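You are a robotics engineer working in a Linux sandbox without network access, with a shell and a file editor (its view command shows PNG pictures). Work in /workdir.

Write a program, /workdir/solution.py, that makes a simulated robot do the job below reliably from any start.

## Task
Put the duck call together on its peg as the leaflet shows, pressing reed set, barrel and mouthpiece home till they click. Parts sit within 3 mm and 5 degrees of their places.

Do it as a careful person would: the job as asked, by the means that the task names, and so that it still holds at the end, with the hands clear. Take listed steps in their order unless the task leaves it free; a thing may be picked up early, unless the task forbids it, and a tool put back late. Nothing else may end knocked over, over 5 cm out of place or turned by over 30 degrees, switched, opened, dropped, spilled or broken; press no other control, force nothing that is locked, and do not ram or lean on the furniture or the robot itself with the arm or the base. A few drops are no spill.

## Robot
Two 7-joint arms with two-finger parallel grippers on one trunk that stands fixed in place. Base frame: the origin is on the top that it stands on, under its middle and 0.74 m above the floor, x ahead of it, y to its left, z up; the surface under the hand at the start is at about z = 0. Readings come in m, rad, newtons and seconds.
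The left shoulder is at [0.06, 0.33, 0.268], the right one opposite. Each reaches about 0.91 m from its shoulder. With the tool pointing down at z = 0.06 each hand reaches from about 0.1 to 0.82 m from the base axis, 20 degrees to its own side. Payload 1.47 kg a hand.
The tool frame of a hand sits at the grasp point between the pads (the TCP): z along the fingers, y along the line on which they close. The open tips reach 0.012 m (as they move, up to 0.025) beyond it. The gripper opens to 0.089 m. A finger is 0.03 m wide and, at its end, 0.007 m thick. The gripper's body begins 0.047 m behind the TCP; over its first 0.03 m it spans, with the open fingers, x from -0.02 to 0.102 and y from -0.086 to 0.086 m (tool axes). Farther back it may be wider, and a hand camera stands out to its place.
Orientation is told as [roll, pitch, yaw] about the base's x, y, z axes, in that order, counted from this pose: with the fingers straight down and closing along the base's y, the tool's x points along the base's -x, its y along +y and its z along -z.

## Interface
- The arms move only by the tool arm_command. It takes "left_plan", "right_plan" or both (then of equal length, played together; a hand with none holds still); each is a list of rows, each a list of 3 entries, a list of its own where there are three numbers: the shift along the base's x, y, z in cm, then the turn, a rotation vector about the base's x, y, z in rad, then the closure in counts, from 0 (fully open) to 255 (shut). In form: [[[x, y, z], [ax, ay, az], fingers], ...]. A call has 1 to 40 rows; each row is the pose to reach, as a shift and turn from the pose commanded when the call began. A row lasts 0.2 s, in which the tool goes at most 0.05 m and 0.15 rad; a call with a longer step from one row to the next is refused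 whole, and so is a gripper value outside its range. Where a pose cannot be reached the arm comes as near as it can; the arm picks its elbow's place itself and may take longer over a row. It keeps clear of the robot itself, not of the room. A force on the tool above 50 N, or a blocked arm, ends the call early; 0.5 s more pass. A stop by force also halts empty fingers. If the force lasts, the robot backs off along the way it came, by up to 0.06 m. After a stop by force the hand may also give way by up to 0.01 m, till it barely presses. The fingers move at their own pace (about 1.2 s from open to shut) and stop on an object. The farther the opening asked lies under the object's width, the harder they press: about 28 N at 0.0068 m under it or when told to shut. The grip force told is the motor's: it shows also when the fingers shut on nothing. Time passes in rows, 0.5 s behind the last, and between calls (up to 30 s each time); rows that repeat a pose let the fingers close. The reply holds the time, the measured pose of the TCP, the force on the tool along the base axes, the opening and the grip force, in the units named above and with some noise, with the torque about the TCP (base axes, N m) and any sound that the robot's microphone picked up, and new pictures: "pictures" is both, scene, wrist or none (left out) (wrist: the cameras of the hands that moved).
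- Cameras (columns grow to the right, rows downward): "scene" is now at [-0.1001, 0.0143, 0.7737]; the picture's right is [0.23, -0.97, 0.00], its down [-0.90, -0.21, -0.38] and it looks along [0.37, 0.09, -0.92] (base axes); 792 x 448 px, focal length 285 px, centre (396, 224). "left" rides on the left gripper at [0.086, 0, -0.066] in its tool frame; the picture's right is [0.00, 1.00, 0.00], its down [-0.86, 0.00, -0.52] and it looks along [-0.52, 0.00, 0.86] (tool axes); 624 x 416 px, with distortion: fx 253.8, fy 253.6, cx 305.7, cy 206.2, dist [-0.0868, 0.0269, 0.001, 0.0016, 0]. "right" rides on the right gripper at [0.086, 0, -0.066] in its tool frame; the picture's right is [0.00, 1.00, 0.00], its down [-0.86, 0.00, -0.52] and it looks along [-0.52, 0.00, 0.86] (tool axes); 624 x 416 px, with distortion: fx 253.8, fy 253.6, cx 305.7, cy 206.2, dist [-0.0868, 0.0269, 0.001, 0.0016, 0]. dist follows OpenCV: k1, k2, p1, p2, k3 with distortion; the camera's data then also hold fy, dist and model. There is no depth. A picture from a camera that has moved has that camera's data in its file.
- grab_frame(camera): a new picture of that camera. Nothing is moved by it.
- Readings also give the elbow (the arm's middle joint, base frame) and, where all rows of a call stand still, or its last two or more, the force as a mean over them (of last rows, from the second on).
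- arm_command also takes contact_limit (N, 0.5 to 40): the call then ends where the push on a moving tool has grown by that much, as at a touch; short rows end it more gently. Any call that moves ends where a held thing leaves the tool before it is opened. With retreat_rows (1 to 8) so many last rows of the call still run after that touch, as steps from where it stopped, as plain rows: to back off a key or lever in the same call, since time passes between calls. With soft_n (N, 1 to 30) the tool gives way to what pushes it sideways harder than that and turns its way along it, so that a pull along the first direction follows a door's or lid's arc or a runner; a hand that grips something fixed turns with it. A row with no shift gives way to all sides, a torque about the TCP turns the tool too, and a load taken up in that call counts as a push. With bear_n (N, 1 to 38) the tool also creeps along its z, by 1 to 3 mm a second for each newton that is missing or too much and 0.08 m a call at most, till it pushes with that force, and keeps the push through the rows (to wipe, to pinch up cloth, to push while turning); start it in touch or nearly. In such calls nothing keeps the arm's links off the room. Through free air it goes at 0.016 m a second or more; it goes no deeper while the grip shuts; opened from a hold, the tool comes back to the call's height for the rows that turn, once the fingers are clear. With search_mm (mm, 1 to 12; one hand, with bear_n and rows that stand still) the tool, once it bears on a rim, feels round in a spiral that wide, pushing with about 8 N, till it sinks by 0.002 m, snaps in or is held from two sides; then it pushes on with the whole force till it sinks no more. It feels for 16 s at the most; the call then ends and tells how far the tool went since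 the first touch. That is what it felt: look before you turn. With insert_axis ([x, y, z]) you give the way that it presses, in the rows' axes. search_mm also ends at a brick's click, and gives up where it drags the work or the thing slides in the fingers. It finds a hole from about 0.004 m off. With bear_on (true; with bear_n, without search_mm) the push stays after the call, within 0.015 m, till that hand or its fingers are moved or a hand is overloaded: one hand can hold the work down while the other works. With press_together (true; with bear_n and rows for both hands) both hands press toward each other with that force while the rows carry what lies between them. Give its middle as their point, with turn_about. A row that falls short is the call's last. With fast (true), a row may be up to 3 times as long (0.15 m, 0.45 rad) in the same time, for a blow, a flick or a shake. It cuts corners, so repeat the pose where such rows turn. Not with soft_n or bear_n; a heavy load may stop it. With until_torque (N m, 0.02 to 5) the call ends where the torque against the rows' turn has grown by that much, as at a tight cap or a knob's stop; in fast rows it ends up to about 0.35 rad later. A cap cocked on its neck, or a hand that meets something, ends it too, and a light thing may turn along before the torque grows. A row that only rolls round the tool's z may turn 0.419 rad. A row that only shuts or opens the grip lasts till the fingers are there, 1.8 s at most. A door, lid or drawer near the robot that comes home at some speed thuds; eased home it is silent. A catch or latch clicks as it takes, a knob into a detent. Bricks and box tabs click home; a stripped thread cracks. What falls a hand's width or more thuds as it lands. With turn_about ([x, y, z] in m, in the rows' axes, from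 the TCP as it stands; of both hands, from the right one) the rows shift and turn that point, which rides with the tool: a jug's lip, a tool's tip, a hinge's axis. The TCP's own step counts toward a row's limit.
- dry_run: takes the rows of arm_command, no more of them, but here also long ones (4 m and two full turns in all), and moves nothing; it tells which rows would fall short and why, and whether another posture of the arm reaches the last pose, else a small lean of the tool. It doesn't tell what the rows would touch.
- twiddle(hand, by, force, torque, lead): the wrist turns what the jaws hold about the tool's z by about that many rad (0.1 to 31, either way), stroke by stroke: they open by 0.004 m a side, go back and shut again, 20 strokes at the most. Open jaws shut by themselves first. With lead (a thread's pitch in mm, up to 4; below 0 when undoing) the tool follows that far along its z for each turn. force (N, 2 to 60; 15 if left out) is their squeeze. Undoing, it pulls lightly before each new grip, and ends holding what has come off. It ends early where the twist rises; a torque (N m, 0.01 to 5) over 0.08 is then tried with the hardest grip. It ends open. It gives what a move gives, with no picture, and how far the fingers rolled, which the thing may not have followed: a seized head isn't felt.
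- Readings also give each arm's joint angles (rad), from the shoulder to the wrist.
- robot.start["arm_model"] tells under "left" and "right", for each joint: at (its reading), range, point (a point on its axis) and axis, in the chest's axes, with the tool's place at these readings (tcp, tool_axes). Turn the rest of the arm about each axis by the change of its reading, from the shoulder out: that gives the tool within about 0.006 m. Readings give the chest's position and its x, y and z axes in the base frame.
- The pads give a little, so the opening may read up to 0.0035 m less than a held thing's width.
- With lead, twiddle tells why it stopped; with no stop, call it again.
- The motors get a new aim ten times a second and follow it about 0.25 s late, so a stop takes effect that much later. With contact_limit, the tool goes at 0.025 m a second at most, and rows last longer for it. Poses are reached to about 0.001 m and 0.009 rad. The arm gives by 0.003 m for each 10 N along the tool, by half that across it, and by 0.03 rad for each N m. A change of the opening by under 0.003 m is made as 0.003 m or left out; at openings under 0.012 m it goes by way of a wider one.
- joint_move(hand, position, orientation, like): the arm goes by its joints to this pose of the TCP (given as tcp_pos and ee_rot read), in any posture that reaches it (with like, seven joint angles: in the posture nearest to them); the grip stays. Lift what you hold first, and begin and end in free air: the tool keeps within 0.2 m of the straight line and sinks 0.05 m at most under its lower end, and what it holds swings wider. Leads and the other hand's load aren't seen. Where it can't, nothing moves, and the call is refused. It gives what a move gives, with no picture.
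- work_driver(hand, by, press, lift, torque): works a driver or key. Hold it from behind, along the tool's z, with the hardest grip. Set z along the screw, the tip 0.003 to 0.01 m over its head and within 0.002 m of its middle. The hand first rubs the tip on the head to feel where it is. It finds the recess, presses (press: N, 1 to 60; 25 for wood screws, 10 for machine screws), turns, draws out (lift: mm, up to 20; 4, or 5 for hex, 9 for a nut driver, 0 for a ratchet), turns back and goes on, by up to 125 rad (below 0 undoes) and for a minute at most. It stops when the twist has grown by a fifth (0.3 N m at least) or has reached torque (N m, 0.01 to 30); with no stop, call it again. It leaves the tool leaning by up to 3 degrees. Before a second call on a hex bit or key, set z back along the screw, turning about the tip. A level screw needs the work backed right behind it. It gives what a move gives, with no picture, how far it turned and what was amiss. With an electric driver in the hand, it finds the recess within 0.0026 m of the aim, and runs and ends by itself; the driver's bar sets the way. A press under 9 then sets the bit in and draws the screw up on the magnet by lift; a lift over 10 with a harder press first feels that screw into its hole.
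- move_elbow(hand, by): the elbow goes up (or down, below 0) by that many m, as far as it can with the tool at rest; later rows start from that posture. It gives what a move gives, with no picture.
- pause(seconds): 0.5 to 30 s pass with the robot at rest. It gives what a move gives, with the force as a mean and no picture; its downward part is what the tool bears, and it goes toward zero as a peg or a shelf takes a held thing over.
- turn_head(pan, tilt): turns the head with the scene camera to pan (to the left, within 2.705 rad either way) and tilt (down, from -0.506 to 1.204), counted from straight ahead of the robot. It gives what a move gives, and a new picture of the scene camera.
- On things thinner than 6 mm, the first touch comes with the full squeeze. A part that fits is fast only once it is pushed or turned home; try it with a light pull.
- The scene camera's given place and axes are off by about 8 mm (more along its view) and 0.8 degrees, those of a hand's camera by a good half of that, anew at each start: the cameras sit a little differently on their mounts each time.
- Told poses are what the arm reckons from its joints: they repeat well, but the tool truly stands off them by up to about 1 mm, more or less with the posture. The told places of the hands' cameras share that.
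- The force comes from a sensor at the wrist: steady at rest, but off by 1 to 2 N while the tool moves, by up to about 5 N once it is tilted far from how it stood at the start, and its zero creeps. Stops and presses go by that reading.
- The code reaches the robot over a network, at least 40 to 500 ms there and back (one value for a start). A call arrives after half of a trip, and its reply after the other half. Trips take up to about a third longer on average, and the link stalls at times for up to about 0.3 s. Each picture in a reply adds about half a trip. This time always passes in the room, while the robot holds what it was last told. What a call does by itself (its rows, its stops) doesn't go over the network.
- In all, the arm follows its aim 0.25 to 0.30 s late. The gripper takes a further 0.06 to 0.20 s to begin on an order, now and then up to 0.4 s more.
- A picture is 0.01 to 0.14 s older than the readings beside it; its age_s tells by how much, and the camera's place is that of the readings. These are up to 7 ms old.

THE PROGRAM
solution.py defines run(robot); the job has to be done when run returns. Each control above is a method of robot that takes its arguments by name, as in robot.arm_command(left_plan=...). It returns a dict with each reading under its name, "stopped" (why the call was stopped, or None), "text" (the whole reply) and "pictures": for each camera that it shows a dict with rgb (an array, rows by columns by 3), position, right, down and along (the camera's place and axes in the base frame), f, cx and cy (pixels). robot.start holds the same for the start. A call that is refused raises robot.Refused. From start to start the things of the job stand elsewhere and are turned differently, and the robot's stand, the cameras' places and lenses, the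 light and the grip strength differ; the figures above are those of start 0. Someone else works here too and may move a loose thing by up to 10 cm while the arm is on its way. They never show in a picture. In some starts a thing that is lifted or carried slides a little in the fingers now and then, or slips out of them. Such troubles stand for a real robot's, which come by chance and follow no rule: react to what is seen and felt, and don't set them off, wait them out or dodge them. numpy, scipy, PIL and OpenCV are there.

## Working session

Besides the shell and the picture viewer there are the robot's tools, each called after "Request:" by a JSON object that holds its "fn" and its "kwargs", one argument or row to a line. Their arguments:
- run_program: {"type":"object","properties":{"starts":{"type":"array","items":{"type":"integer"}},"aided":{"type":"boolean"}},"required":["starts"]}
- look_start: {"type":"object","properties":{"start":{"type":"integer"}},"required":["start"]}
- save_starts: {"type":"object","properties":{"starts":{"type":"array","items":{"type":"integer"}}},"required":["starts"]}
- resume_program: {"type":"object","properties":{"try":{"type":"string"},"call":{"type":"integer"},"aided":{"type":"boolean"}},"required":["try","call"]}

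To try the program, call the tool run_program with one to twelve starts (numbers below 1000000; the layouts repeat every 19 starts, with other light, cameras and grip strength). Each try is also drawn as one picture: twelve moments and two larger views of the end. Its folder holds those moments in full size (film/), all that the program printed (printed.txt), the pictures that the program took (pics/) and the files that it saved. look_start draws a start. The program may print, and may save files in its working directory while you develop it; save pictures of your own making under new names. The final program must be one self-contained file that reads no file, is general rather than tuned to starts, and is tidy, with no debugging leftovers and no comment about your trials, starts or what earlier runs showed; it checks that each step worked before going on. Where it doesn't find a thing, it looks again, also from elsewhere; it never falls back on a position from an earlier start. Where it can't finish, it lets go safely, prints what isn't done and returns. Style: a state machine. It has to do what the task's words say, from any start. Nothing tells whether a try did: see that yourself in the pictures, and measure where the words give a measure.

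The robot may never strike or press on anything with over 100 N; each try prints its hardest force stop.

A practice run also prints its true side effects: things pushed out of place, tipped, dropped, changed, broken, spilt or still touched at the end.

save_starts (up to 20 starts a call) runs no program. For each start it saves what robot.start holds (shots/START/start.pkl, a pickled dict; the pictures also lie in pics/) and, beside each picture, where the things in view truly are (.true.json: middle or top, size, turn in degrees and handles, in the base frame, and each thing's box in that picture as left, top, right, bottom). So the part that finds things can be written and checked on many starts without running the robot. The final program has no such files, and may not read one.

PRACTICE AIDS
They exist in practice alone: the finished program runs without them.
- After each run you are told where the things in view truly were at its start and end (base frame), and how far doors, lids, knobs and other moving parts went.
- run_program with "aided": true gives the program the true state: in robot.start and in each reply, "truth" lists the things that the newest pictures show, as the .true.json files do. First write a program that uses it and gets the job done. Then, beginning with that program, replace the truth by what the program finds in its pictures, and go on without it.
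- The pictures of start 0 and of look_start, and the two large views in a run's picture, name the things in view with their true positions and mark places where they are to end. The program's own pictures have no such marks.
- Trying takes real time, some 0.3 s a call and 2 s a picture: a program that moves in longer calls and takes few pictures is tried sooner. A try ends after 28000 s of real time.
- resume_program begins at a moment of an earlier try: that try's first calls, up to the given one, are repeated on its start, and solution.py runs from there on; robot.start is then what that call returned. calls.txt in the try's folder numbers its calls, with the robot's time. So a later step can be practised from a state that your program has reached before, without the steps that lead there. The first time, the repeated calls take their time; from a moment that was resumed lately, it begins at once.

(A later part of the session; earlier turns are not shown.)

View /workdir/view/a.png

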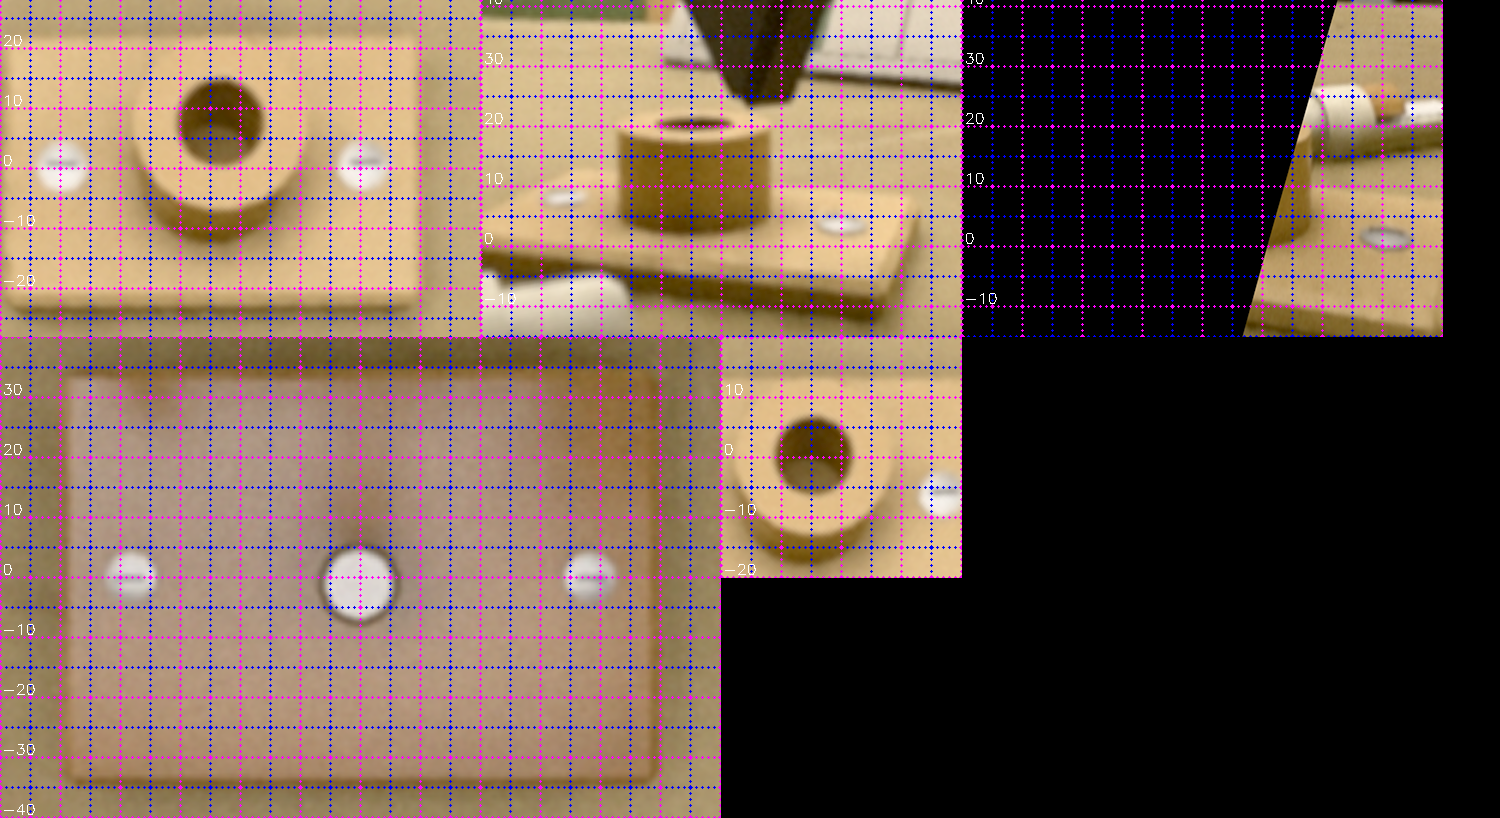

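```bash
cd /workdir; ls; ls dev dev/src; wc -l dev/src/*.py dev/*.py
```

```text
__pycache__
dev
pics
runs
shots
solution.py
start0
view
dev:
ba.py
build.sh
common.py
data.py
explib.py
fingers.py
geo.py
kin.py
mock.py
mont.py
src
t1.py
t10.py
t2.py
t3.py
t4.py
t5.py
t6.py
t7.py
t8.py
t9.py
x_base.py
x_cal.py
x_geo.py
x_mech.py
x_t.py

dev/src:
00_head.py
10_kin.py
20_world.py
25_parts.py
30_arm.py
40_view.py
   76 dev/src/00_head.py
  107 dev/src/10_kin.py
   37 dev/src/20_world.py
   56 dev/src/25_parts.py
  235 dev/src/30_arm.py
  139 dev/src/40_view.py
   57 dev/ba.py
   36 dev/common.py
   26 dev/data.py
   31 dev/explib.py
   18 dev/fingers.py
   16 dev/geo.py
   26 dev/kin.py
   21 dev/mock.py
   14 dev/mont.py
   12 dev/t1.py
   17 dev/t10.py
   47 dev/t2.py
   19 dev/t3.py
   11 dev/t4.py
   17 dev/t5.py
    6 dev/t6.py
   18 dev/t7.py
   11 dev/t8.py
   30 dev/t9.py
   20 dev/x_base.py
   23 dev/x_cal.py
   46 dev/x_geo.py
   88 dev/x_mech.py
   14 dev/x_t.py
 1274 total
```

```bash
cd /workdir; cat dev/src/00_head.py dev/src/10_kin.py dev/src/20_world.py dev/src/25_parts.py
```

```text
"""Puts the duck call together on its peg: insert, reed set, barrel, band, mouthpiece.

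Lengths are in metres and angles in radians, in the robot's base frame unless said otherwise.
"""
import cv2
import numpy as np
from scipy import ndimage
from scipy.spatial.transform import Rotation

HANDS = ("left", "right")
SIDE = {"left": 1.0, "right": -1.0}
X, Y, Z = np.eye(3)
DOWN = np.diag([-1.0, 1.0, -1.0])      # tool axes with the fingers down, closing along y
MM = 0.001
DEG = np.pi / 180


# ---------------------------------------------------------------- geometry

def turn(vector):
    """Rotation matrix of a rotation vector."""
    return Rotation.from_rotvec(vector).as_matrix()


def turn_of(matrix):
    """Rotation vector of a rotation matrix."""
    return Rotation.from_matrix(matrix).as_rotvec()


def unit(v):
    return v / np.linalg.norm(v, axis=-1, keepdims=True)


def angle_between(a, b):
    return float(np.arccos(np.clip(unit(a) @ unit(b), -1, 1)))


def swing(a, b):
    """The least rotation that takes direction a to direction b."""
    axis = np.cross(a, b)
    if np.linalg.norm(axis) < 1e-9:
        axis = np.cross(a, X if abs(a[0]) < 0.9 else Y)
    return turn(unit(axis) * angle_between(a, b))


def wrap(angle):
    return (angle + np.pi) % (2 * np.pi) - np.pi


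class Pose:
    """A frame: origin p, and axes as the columns of R."""

    def __init__(self, p=(0, 0, 0), R=np.eye(3)):
        self.p, self.R = np.array(p, float), np.array(R, float)

    def __matmul__(self, other):
        return Pose(self.p + self.R @ other.p, self.R @ other.R)

    def __call__(self, points):
        return np.asarray(points) @ self.R.T + self.p

    def inverse(self):
        return Pose(-self.R.T @ self.p, self.R.T)

    def shifted(self, by):
        return Pose(self.p + by, self.R)

    def turned(self, vector, about):
        R = turn(vector)
        return Pose(about + R @ (self.p - about), R @ self.R)

    @property
    def axis(self):
        return self.R[:, 2]


# ---------------------------------------------------------------- arm model

OPEN = 0.0888


def tip_reach(opening):
    """How far the finger tips lie beyond the TCP; the fingers swing on an arc as they close."""
    return np.sqrt(0.055 ** 2 - (0.0355 - (OPEN - opening) / 2) ** 2) - 0.030


def hand_balls(opening):
    """The hand as balls (x, y, z, radius) in the tool frame."""
    tip, half = tip_reach(opening), opening / 2
    balls = [(0.083, y, -0.068, 0.021) for y in (-0.01, 0.01)]
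    balls += [(0.07, 0, -0.1, 0.02), (0.05, 0, -0.13, 0.02), (0, 0, -0.16, 0.045),
              (-0.05, 0, -0.16, 0.025)]
    for s in (-1, 1):
        balls += [(x, s * (half + 0.0035), tip - z, 0.0045)
                  for x in (-0.012, 0, 0.012) for z in (0.0035, 0.012, 0.02, 0.029)]
        balls += [(0, s * (half + 0.007), tip - z, 0.008) for z in (0.023, 0.033, 0.043)]
        balls += [(0, s * (half + 0.02), tip - 0.06, 0.019),
                  (0, s * (half / 2 + 0.042), tip - 0.082, 0.021),
                  (0, s * 0.02, -0.095, 0.04), (0, s * 0.012, -0.125, 0.04)]
    return np.array(balls)


class Kinematics:
    """One arm's forward and inverse kinematics, for many postures at once."""

    # Joint that carries the ball; its centre (ahead, outward, up) from the shoulder with the arm
    # straight up; its radius.
    BALLS = [(1, (0, 0, 0), 0.055), (1, (0, -0.075, 0), 0.055), (1, (0, -0.075, 0.115), 0.06),
             (1, (0, 0, 0.12), 0.055), (2, (0, 0, 0.21), 0.052), (2, (0.0525, 0, 0.293), 0.06),
             (3, (0.0525, 0.08, 0.293), 0.055), (3, (-0.025, 0.08, 0.34), 0.055),
             (3, (-0.025, 0, 0.37), 0.052), (3, (-0.025, 0, 0.44), 0.045),
             (4, (-0.025, 0, 0.51), 0.045), (4, (-0.025, 0.04, 0.57), 0.04),
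             (4, (-0.025, 0.055, 0.6355), 0.045), (5, (-0.025, 0, 0.6355), 0.048),
             (5, (-0.101, 0, 0.615), 0.048), (5, (-0.101, 0, 0.68), 0.045)]

    def __init__(self, start, hand):
        model = start["arm_model"][hand]
        chest = Pose(start["chest position"], np.transpose(start["chest axes"]))
        self.low, self.high = np.transpose(model["range"])
        self.low[4], self.high[4] = -2.1, 2.1       # no postures with the wrist flipped over
        self.points = chest(model["point"])
        self.axes = unit(np.array(model["axis"]) @ chest.R.T)
        tool = chest @ Pose(model["tcp"], turn(turn_of(np.transpose(model["tool_axes"]))))
        R, t = self.links(-np.array([model["at"]]))
        self.tool = Pose(t[0, 6], R[0, 6]) @ tool
        self.points = np.einsum("jab,jb->ja", R[0], self.points) + t[0]
        self.axes = np.einsum("jab,jb->ja", R[0], self.axes)
        self.shoulder = self.points[1]
        self.carrier = [b[0] for b in self.BALLS]
        self.centres = self.shoulder + np.array([b[1] for b in self.BALLS]) * (1, SIDE[hand], 1)
        self.radii = np.array([b[2] for b in self.BALLS])

    def links(self, q):
        """Rigid motion (R, t) of each link for postures q (n x 7)."""
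        R, t = np.eye(3)[None], np.zeros((1, 3))
        Rs, ts = [], []
        for j in range(7):
            K = np.cross(np.eye(3), self.axes[j])
            a = q[:, j, None, None]
            own = np.eye(3) + np.sin(a) * K + (1 - np.cos(a)) * (K @ K)
            t = t + (R @ (self.points[j] - own @ self.points[j])[..., None])[..., 0]
            R = R @ own
            Rs.append(R)
            ts.append(t)
        return np.stack(Rs, 1), np.stack(ts, 1)

    def pose(self, q):
        R, t = self.links(np.array([q]))
        return Pose(t[0, 6], R[0, 6]) @ self.tool

    def solve(self, poses, seeds, rounds=40):
        """Postures near the seeds that reach the poses, and which of them do."""
        goal_p, goal_R = np.array([g.p for g in poses]), np.array([g.R for g in poses])
        q = np.array(seeds, float)
        for _ in range(rounds):
            R, t = self.links(q)
            p = R[:, 6] @ self.tool.p + t[:, 6]
            twist = turn_of(goal_R @ (R[:, 6] @ self.tool.R).transpose(0, 2, 1))
            error = np.hstack([goal_p - p, 0.3 * twist])
            reached = np.linalg.norm(error, axis=1) < 2e-4
            if reached.all():
                break
            axes = np.einsum("njab,jb->nja", R, self.axes)
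            points = np.einsum("njab,jb->nja", R, self.points) + t
            J = np.concatenate([np.cross(axes, p[:, None] - points), 0.3 * axes], 2)
            gram = J.transpose(0, 2, 1) @ J + 2e-4 * np.eye(6)
            step = (J @ np.linalg.solve(gram, error[..., None]))[..., 0]
            step *= 0.5 / np.maximum(np.abs(step).max(1, keepdims=True), 0.5)
            q = np.clip(q + step, self.low + 0.04, self.high - 0.04)
        return q, reached

    def balls(self, q, carried):
        """Ball centres (n x m x 3) and radii of the arm, followed by the carried balls."""
        R, t = self.links(q)
        arm = np.einsum("njab,jb->nja", R[:, self.carrier], self.centres) + t[:, self.carrier]
        hand = self.tool(carried[:, :3]) @ R[:, 6].transpose(0, 2, 1) + t[:, 6, None]
        return np.concatenate([arm, hand], 1), np.r_[self.radii, carried[:, 3]]

    def slack(self, q):
        """How far each posture is from its nearest joint limit."""
        return np.minimum(q - self.low, self.high - q).min(-1)


# ---------------------------------------------------------------- obstacles

class Box:
    def __init__(self, pose, low, high):
        self.back = pose.inverse()
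        self.middle, self.half = np.add(low, high) / 2, np.subtract(high, low) / 2

    def distance(self, points):
        d = np.abs(self.back(points) - self.middle) - self.half
        return np.linalg.norm(np.maximum(d, 0), axis=-1) + np.minimum(d.max(-1), 0)


class Drum:
    """A cylinder from a to b."""

    def __init__(self, a, b, radius):
        a, b = np.array(a, float), np.array(b, float)
        self.middle, self.axis = (a + b) / 2, unit(b - a)
        self.half, self.radius = np.linalg.norm(b - a) / 2, radius

    def distance(self, points):
        d = points - self.middle
        along = d @ self.axis
        out = np.sqrt(np.maximum((d * d).sum(-1) - along ** 2, 0)) - self.radius
        end = np.abs(along) - self.half
        inside = np.minimum(np.maximum(out, end), 0)
        return np.hypot(np.maximum(out, 0), np.maximum(end, 0)) + inside


MAST = [Drum((0, 0, 0), (0, 0, 0.046), 0.051), Drum((0, 0, 0), (0, 0, 0.09), 0.036),
        Box(Pose(), (-0.08, -0.023, 0.088), (0.078, 0.023, 0.116)),
        Drum((-0.01, 0, 0.11), (-0.13, 0, 0.75), 0.022),
        Drum((-0.11, 0, 0.7), (-0.11, 0, 0.9), 0.09)]
COLUMNS = [Drum((0.06, y, 0), (0.06, y, top), radius)
           for y in (-0.33, 0.33) for top, radius in ((0.012, 0.064), (0.2, 0.048))]




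# ---------------------------------------------------------------- the things on the bench

def turned(profile, arc=np.pi, count=36):
    """Convex pieces of a solid of revolution from (height, radius) pairs in mm."""
    a = np.linspace(-arc, arc, count + 1)
    rings = [np.c_[r * np.cos(a), r * np.sin(a), np.full(len(a), z)] * MM for z, r in profile]
    return [np.vstack([low, high]) for low, high in zip(rings, rings[1:]) if high[0, 2] > low[0, 2]]


def brick(low, high):
    """The corners of a box given in mm."""
    return np.stack(np.meshgrid(*zip(low, high)), -1).reshape(-1, 3) * MM


class Part:
    """A turned part. Its frame lies in its lower end, with z along it as it is to stand.

    Figures are given in mm. profile: (height, radius) pairs; hold: the height at which it is
    gripped; clear, seat: the height of its lower end over the bench where it passes the top of
    the stack, and where it is home.
    """

    def __init__(self, name, profile, hold, clear, seat, clicks, pieces=None):
        self.name, self.clicks = name, clicks
        self.pieces = pieces or turned(profile)
        self.profile = np.array(profile) * MM
        self.hold, self.clear, self.seat = hold * MM, clear * MM, seat * MM
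        self.length, self.radius = self.profile.max(0)
        self.width = 2 * self.radius_at(self.hold)

    def radius_at(self, height):
        return np.interp(height, *self.profile.T)

    def shape(self, pose):
        return Drum(pose.p, pose.p + self.length * pose.axis, self.radius)

    def balls(self, pose):
        heights = np.linspace(self.radius / 2, self.length - self.radius / 2, 4)
        return np.c_[pose.p + heights[:, None] * pose.axis, np.full(4, self.radius)]


BLOCK_TOP, PEG_TOP = 0.018, 0.046
INSERT = Part("insert", [(0, 15.8), (3, 15.8), (12, 13.0), (20, 11.5), (29, 11.5), (35, 14.5),
                         (45, 14.5), (45, 9.5), (60, 9.5), (63, 8.5)], 41, 46, 18, False)
REED_BODY = [(0, 4.8), (3, 6.0), (13.5, 6.0), (13.5, 7.8), (27, 7.8)]
REED = Part("reed set", REED_BODY + [(56, 7.8)], 27, 81, 68, True,
            turned(REED_BODY) + turned([(27, 7.4), (37, 7.4)])
            + [-piece * (1, 1, -1) for piece in turned([(37, 7.6), (56, 7.6)], 1.7, 18)])
BARREL = Part("barrel", [(0, 14.5), (3, 16.2), (14, 16.2), (21, 14.0), (28, 16.2), (50, 16.2),
                         (50, 12.5), (69, 12.5), (72, 11.3)], 38, 124, 63.5, True)
BAND = Part("band", [(0, 17.3), (12, 17.3)], 7, 135.5, 113.5, False)
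MOUTHPIECE = Part("mouthpiece", [(0, 16.2), (8, 16.2), (19, 12.6), (24, 13.6), (26, 13.4),
                                 (28, 11.5)], 7, 135.5, 125.5, True)
PARTS = (INSERT, REED, BARREL, BAND, MOUTHPIECE)
```

```bash
cd /workdir; cat dev/src/30_arm.py dev/src/40_view.py
```

```text
# ---------------------------------------------------------------- moving an arm

class Setback(Exception):
    """A step did not work; the state machine decides what to do about it."""


class Rig:
    """The robot with its newest readings, and what is known to be in its way."""

    def __init__(self, robot):
        self.robot, self.reading = robot, robot.start
        self.obstacles = {}
        self.arms = {hand: Arm(self, hand) for hand in HANDS}

    def call(self, control, **arguments):
        self.reading = getattr(self.robot, control)(**arguments)
        return self.reading


class Arm:
    TRAVEL_GAP = 0.012
    PARKED = (1.0, -0.35, -1.7, 1.6, -0.35, 1.55)

    def __init__(self, rig, hand):
        self.rig, self.hand = rig, hand
        self.model = Kinematics(rig.robot.start, hand)
        self.closure = 0
        self.load = np.zeros((0, 4))        # what the hand holds, as balls in the tool frame
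        self.random = np.random.default_rng(0)

    def read(self, name):
        return np.array(self.rig.reading[f"{self.hand}_{name}"], float)

    @property
    def pose(self):
        return Pose(self.read("tcp_pos"),
                    Rotation.from_euler("xyz", self.read("ee_rot")).as_matrix() @ DOWN)

    @property
    def q(self):
        return self.read("joint angles")

    @property
    def opening(self):
        return min(float(self.read("grip_width")), OPEN)

    @property
    def other(self):
        return self.rig.arms[HANDS[self.hand == "left"]]

    def carried(self):
        return np.vstack([hand_balls(self.opening), self.load])

    # -- planning

    def gap(self, q, carried=None, touch=(), alone=False):
        """Least free space round the arm in each posture; bigger links are given more room.

        The fingers and their load may come up to the things named in touch.
        """
        carried = self.carried() if carried is None else carried
        centres, radii = self.model.balls(np.atleast_2d(q), carried)
        exempt = np.where(radii < 0.0195, 1.0, 0.0)
        near = centres[..., 2] + exempt * ("table" in touch)
        for name, shapes in self.rig.obstacles.items():
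            for shape in shapes:
                near = np.minimum(near, shape.distance(centres) + exempt * (name in touch))
        near -= 0.25 * radii
        for shape in MAST + COLUMNS:
            near[:, 4:] = np.minimum(near[:, 4:], shape.distance(centres[:, 4:]))
        gap = (near - radii).min(1)
        big = np.flatnonzero(radii > 0.018)
        wrist = big[big >= 12]
        pairs = [(centres[:, wrist], radii[wrist], centres[:, :5], radii[:5])]
        if not alone:
            theirs, their_radii = self.other.model.balls(self.other.q[None], self.other.carried())
            wide = their_radii > 0.018
            pairs.append((centres[:, big], radii[big], theirs[:, wide], their_radii[wide] + 0.018))
        for a, ra, b, rb in pairs:
            apart = np.linalg.norm(a[:, :, None] - b[:, None], axis=-1) - ra[:, None] - rb
            gap = np.minimum(gap, apart.min((1, 2)))
        return gap

    def postures(self, poses):
        """Postures that reach the poses: (index of the pose, posture), several for each."""
        seeds, index = [], []
        for i, pose in enumerate(poses):
            to = pose.p - 0.2 * pose.axis - self.model.shoulder
            heading = -SIDE[self.hand] * np.arctan2(to[1], to[0])
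            for twist in (-0.9, 0.0, 0.9):
                for wrist, roll in ((0, -2.0), (0, 0.0), (0, 2.0), (-1.5, 0.0), (1.5, 0.0)):
                    seeds.append((heading - twist, -0.3, twist, 2.4, wrist, 1.0, roll))
                    index.append(i)
        index = np.array(index)
        q, reached = self.model.solve([poses[i] for i in index], seeds)
        return index[reached], q[reached]

    def strain(self, q):
        """How awkward postures are: near a joint's limit, twisted, or with the elbow low."""
        elbow = self.model.balls(q, np.zeros((0, 4)))[0][:, 5, 2]
        return (6 * np.maximum(0.35 - self.model.slack(q), 0) + 0.25 * np.abs(q[:, 2])
                + 0.1 * np.abs(q[:, 4]) + 8 * np.maximum(0.45 - elbow, 0))

    def follow(self, q, goals, steps=4):
        """Postures (steps x n x 7) on straight ways from q to the goals; which ways succeed."""
        R, t = self.model.links(q)
        starts = [Pose(t[i, 6], R[i, 6]) @ self.model.tool for i in range(len(q))]
        twists = turn_of(np.array([g.R @ s.R.T for s, g in zip(starts, goals)]))
        way, fine = [], np.ones(len(q), bool)
        for share in np.arange(1, steps + 1) / steps:
            between = [Pose(s.p + share * (g.p - s.p), turned @ s.R)
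                       for s, g, turned in zip(starts, goals, turn(share * twists))]
            after, reached = self.model.solve(between, q, 12)
            fine &= reached & (np.abs(after - q).max(1) < 0.7)
            way.append(after)
            q = after
        return np.array(way), fine

    def route(self, goal):
        """Corner postures of a free way through joint space, or None."""
        start = self.q
        need = min(self.TRAVEL_GAP, self.gap([start, goal]).min() - MM)

        def free(corners):
            for a, b in zip(corners, corners[1:]):
                count = int(np.abs(b - a).max() / 0.035) + 2
                if self.gap(np.linspace(a, b, count)).min() < need:
                    return False
            return True

        if free([start, goal]):
            return [goal]
        ends = [self.model.pose(start), self.model.pose(goal)]
        raised = [Pose((*e.p[:2], max(e.p[2] + 0.03, height)), e.R)
                  for height in (0.15, 0.22, 0.3) for e in ends]
        above = self.model.solve(raised, [start, goal] * 3)[0].reshape(3, 2, 7)
        ways = [way for a, b in above for way in ([a], [b], [a, b])]
        for spread in np.linspace(0.2, 1.0, 90):
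            a, b = above[self.random.integers(3)]
            via = (a + b) / 2 + spread * self.random.normal(size=7) * (1, 0.7, 0.7, 0.7, 1, 1, 1)
            via = np.clip(via, self.model.low + 0.1, self.model.high - 0.1)
            if self.gap(via)[0] > need:
                ways += [[via], [a, via, b]]
        ways.sort(key=lambda w: np.linalg.norm(np.diff([start, *w, goal], axis=0), axis=1).sum())
        return next(([*w, goal] for w in ways if free([start, *w, goal])), None)

    # -- moving

    def travel(self, goal):
        """Goes through free air to a posture; tells whether it got there."""
        corners = self.route(goal)
        if corners is None:
            return False
        for corner in corners:
            start = self.q
            count = int(np.ceil((np.abs(corner - start) / (1, 1, 1, 1, 1.5, 1.5, 3)).max() + 1e-6))
            for q in np.linspace(start, corner, count + 1)[1:]:
                pose = self.model.pose(q)
                angles = Rotation.from_matrix(pose.R @ DOWN).as_euler("xyz")
                try:
                    reply = self.rig.call("joint_move", hand=self.hand, position=pose.p.tolist(),
                                          orientation=angles.tolist(), like=q.tolist())
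                except self.rig.robot.Refused:
                    return False
                if reply["stopped"] or np.abs(self.q - q).max() > 0.5:
                    return False
        return True

    def options(self, ways, carried=None, touch=(), alone=False):
        """Postures from which ways can be followed, best first, as (cost, way's index, posture).

        A way is a list of tool poses: a start in free air, then the ends of straight moves.
        """
        index, first = self.postures([way[0] for way in ways])
        if not len(first):
            return []
        _, distinct = np.unique(np.c_[index, np.round(first / 0.35)], axis=0, return_index=True)
        index, first = index[distinct], first[distinct]
        gap = self.gap(first, carried, alone=alone) - 0.004
        strain, q = self.strain(first), first
        for leg in range(1, len(ways[0])):
            steps, fine = self.follow(q, [ways[i][leg] for i in index])
            for q in steps:
                gap = np.minimum(gap, np.where(fine, self.gap(q, carried, touch, alone), -1))
                strain = np.maximum(strain, self.strain(q))
        cost = strain + 0.06 * np.abs(first - self.q).sum(1) + 2e4 * np.maximum(0.014 - gap, 0) ** 2
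        return [(cost[k], index[k], first[k]) for k in np.argsort(cost) if gap[k] > 0]

    def reach(self, ways, costs=None, carried=None, touch=()):
        """Travels to the start of whichever way is easiest; returns its index, or None."""
        options = self.options(ways, carried, touch)
        if costs is not None:
            options.sort(key=lambda option: option[0] + costs[option[1]])
        for _, i, q in options[:8]:
            if self.travel(q) and all(self.can_glide(pose) for pose in ways[i][1:]):
                return i
        return None

    def park(self):
        """Folds the arm away to its own side."""
        q = np.r_[self.PARKED, np.clip(self.q[6], -2.5, 2.5)]
        return np.abs(q - self.q).max() < 0.1 or self.travel(q)

    def rows(self, goal, step, hold=0):
        here = self.pose
        shift, twist = goal.p - here.p, turn_of(goal.R @ here.R.T)
        count = int(np.ceil(max(np.linalg.norm(shift) / step, np.linalg.norm(twist) / 0.12, 1)))
        count = min(count, 40 - hold)
        shares = np.r_[np.arange(1, count + 1) / count, np.ones(hold)]
        return [[(100 * s * shift).tolist(), (s * twist).tolist(), self.closure] for s in shares]

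    def can_glide(self, goal):
        reply = self.rig.robot.dry_run(**{self.hand + "_plan": self.rows(goal, 0.02)})
        return "fall short" not in reply["text"]

    def glide(self, goal, step=0.025, hold=0, **options):
        """Moves the tool straight to a pose; returns the reply."""
        plan = {self.hand + "_plan": self.rows(goal, step, hold)}
        return self.rig.call("arm_command", pictures="none", **plan, **options)

    def settle(self, goal):
        """Glides to a pose and trims what error is left."""
        for _ in range(3):
            self.glide(goal, hold=1)
            here = self.pose
            if (np.linalg.norm(goal.p - here.p) < 0.4 * MM
                    and np.linalg.norm(turn_of(goal.R @ here.R.T)) < 0.006):
                break

    def grip(self, opening):
        self.closure = int(np.clip(round(255 * (1 - opening / OPEN)), 0, 255))
        self.rig.call("arm_command", pictures="none",
                      **{self.hand + "_plan": [[[0, 0, 0], [0, 0, 0], self.closure]] * 2})


# ---------------------------------------------------------------- pictures

NOMINAL_MOUNT = Pose((0.0865, 0, -0.0661),
                     turn(turn_of([[0, -0.856, -0.517], [1, 0, 0], [0, -0.517, 0.856]])))


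class View:
    """A picture of a hand camera, with the tool's pose and opening when it was taken."""

    def __init__(self, picture, tool, opening, mount):
        self.tool, self.opening, self.mount = tool, opening, mount
        self.focal = np.array([picture["f"], picture.get("fy", picture["f"])])
        self.centre = np.array([picture["cx"], picture["cy"]])
        self.dist = np.array(picture.get("dist", np.zeros(5)), float)
        self.rgb = cv2.GaussianBlur(picture["rgb"].astype(np.float32), (0, 0), 0.7)
        self.height, self.width = self.rgb.shape[:2]

    @property
    def camera(self):
        return self.tool @ self.mount

    def pixels(self, points):
        """Pixels of points given in the camera's frame."""
        x, y = np.clip(points[..., :2] / np.maximum(points[..., 2:], 0.005), -2.5, 2.5).T
        k1, k2, p1, p2, k3 = self.dist
        r2 = x * x + y * y
        radial = 1 + r2 * (k1 + r2 * (k2 + r2 * k3))
        bent = (x * radial + 2 * p1 * x * y + p2 * (r2 + 2 * x * x),
                y * radial + 2 * p2 * x * y + p1 * (r2 + 2 * y * y))
        return np.transpose(bent) * self.focal + self.centre

    def project(self, points):
        return self.pixels(self.camera.inverse()(points))

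    def at_height(self, pixels, z):
        """Where the pixels' rays meet the level z."""
        seen = (np.reshape(pixels, (-1, 1, 2)) - self.centre) / self.focal
        xy = cv2.undistortPoints(seen, np.eye(3), self.dist)[:, 0]
        camera = self.camera
        rays = np.c_[xy, np.ones(len(xy))] @ camera.R.T
        return camera.p + rays * ((z - camera.p[2]) / np.minimum(rays[:, 2], -1e-3))[:, None]

    def inside(self, pixels, border=3):
        return ((pixels >= border) & (pixels < (self.width - border, self.height - border))).all(-1)


def sample(image, pixels):
    """Interpolated values of an image at an n x m x 2 array of pixels."""
    return cv2.remap(image, pixels.astype(np.float32), None, cv2.INTER_LINEAR,
                     borderMode=cv2.BORDER_REPLICATE)


def find_steps(image, pixels, normals, reach):
    """Along each normal, the offset of the strongest step and its size.

    In a one-channel image only falling steps count; in a colour image any change does.
    """
    side = 3 if reach < 4 else 5
    offsets = np.arange(-2 * reach - side, 2 * reach + side + 1) / 2
    lines = sample(image, pixels[:, None] + offsets[:, None] * normals[:, None])
    kernel = np.r_[np.ones(side), 0, -np.ones(side)] / side
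    step = ndimage.correlate1d(lines, kernel, axis=1)[:, side:-side]
    step = np.linalg.norm(step, axis=2) if step.ndim == 3 else step
    offsets = offsets[side:-side]
    best = np.clip((step * (1 - 0.3 * (offsets / reach) ** 2)).argmax(1), 1, len(offsets) - 2)
    before, peak, after = (step[np.arange(len(best)), best + k] for k in (-1, 0, 1))
    bend = np.minimum(before - 2 * peak + after, -1e-6)
    return offsets[best] + np.clip(0.5 * (before - after) / bend, -1, 1) / 2, peak


def adjust(pixels_of, x, normals, offsets, weights, spread, scale):
    """Robust least squares: parameters that move an outline by the offsets along its normals.

    The parameters are held near zero within their spreads. A common swelling of the outline, as
    blur and sharpening make it, is solved for as well. Returns them and the offsets left over.
    """
    here = pixels_of(x)
    J = np.transpose([((pixels_of(x + 0.01 * d) - here) * normals).sum(1) / 0.01
                      for d in np.diag(spread)] + [np.full(len(here), 0.3)])
    left = offsets
    for soft in (4, 2, 1, 1):
        w = weights / (1 + (left / (soft * scale)) ** 2) / (2 * scale) ** 2
        step = np.linalg.solve((J.T * w) @ J + np.eye(len(x) + 1),
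                               (J.T * w) @ offsets - np.r_[x / spread, 0])
        left = offsets - J @ step
    return x + step[:-1] * spread, left




def hull_of(corners):
    """A convex piece in the camera's frame: its outline's corners, in 3D and on the plane z = 1."""
    flat = corners[:, :2] / np.maximum(corners[:, 2:], 0.005)
    order = cv2.convexHull(np.float32(1000 * flat), returnPoints=False)[:, 0]
    order = order[np.abs(flat[order] - flat[np.roll(order, 1)]).sum(1) > 1e-5]
    return corners[order], flat[order]


def depth_inside(flat_points, hulls):
    """How deep each point lies inside each of the flat hulls (below zero: outside)."""
    sides = np.vstack([np.roll(flat, -1, 0) - flat for flat in hulls])
    inward = np.c_[-sides[:, 1], sides[:, 0]] / np.hypot(*sides.T)[:, None]
    depth = flat_points @ inward.T - (inward * np.vstack(hulls)).sum(1)
    return np.minimum.reduceat(depth, np.cumsum([0] + [len(flat) for flat in hulls[:-1]]), axis=1)


def outline(view, pieces, pose, spacing=2.0):
    """Points (in the body's frame) on the outer edge of a body, and their normals in the picture."""
    to_camera = view.camera.inverse() @ pose
    hulls = [hull_of(to_camera(piece)) for piece in pieces]
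    points, sides = [], []
    for corners, flat in hulls:
        way = np.r_[0, np.cumsum(np.hypot(*(np.roll(flat, -1, 0) - flat).T))] * view.focal[0]
        at = np.interp(np.arange(spacing / 2, way[-1], spacing), way, np.arange(len(way)))
        k = at.astype(int) % len(corners)
        side = corners[(k + 1) % len(corners)] - corners[k]
        points.append(corners[k] + (at % 1)[:, None] * side)
        sides.append(side)
    points, sides = np.vstack(points), np.vstack(sides)
    flat = points[:, :2] / np.maximum(points[:, 2:], 0.005)
    outer = depth_inside(flat, [flat for _, flat in hulls]).max(1) < 0.05 / view.focal[0]
    points, sides = points[outer], sides[outer]
    along = view.pixels(points + 1e-4 * unit(sides)) - view.pixels(points)
    along /= np.maximum(np.linalg.norm(along, axis=1, keepdims=True), 1e-9)
    return to_camera.inverse()(points), np.c_[along[:, 1], -along[:, 0]]


def paint(view, pieces, pose, mask=None, value=1):
    """Fills in a body's silhouette."""
    mask = np.zeros((view.height, view.width), np.uint8) if mask is None else mask
    to_camera = view.camera.inverse() @ pose
    for piece in pieces:
        corners = to_camera(piece)
        if corners[:, 2].max() > 0.01:
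            corners = hull_of(corners)[0]
            if len(corners) < 12:
                corners = np.linspace(corners, np.roll(corners, -1, 0), 8, axis=1).reshape(-1, 3)
            cv2.fillPoly(mask, [np.int32(np.round(16 * view.pixels(corners)))], value, shift=4)
    return mask
```

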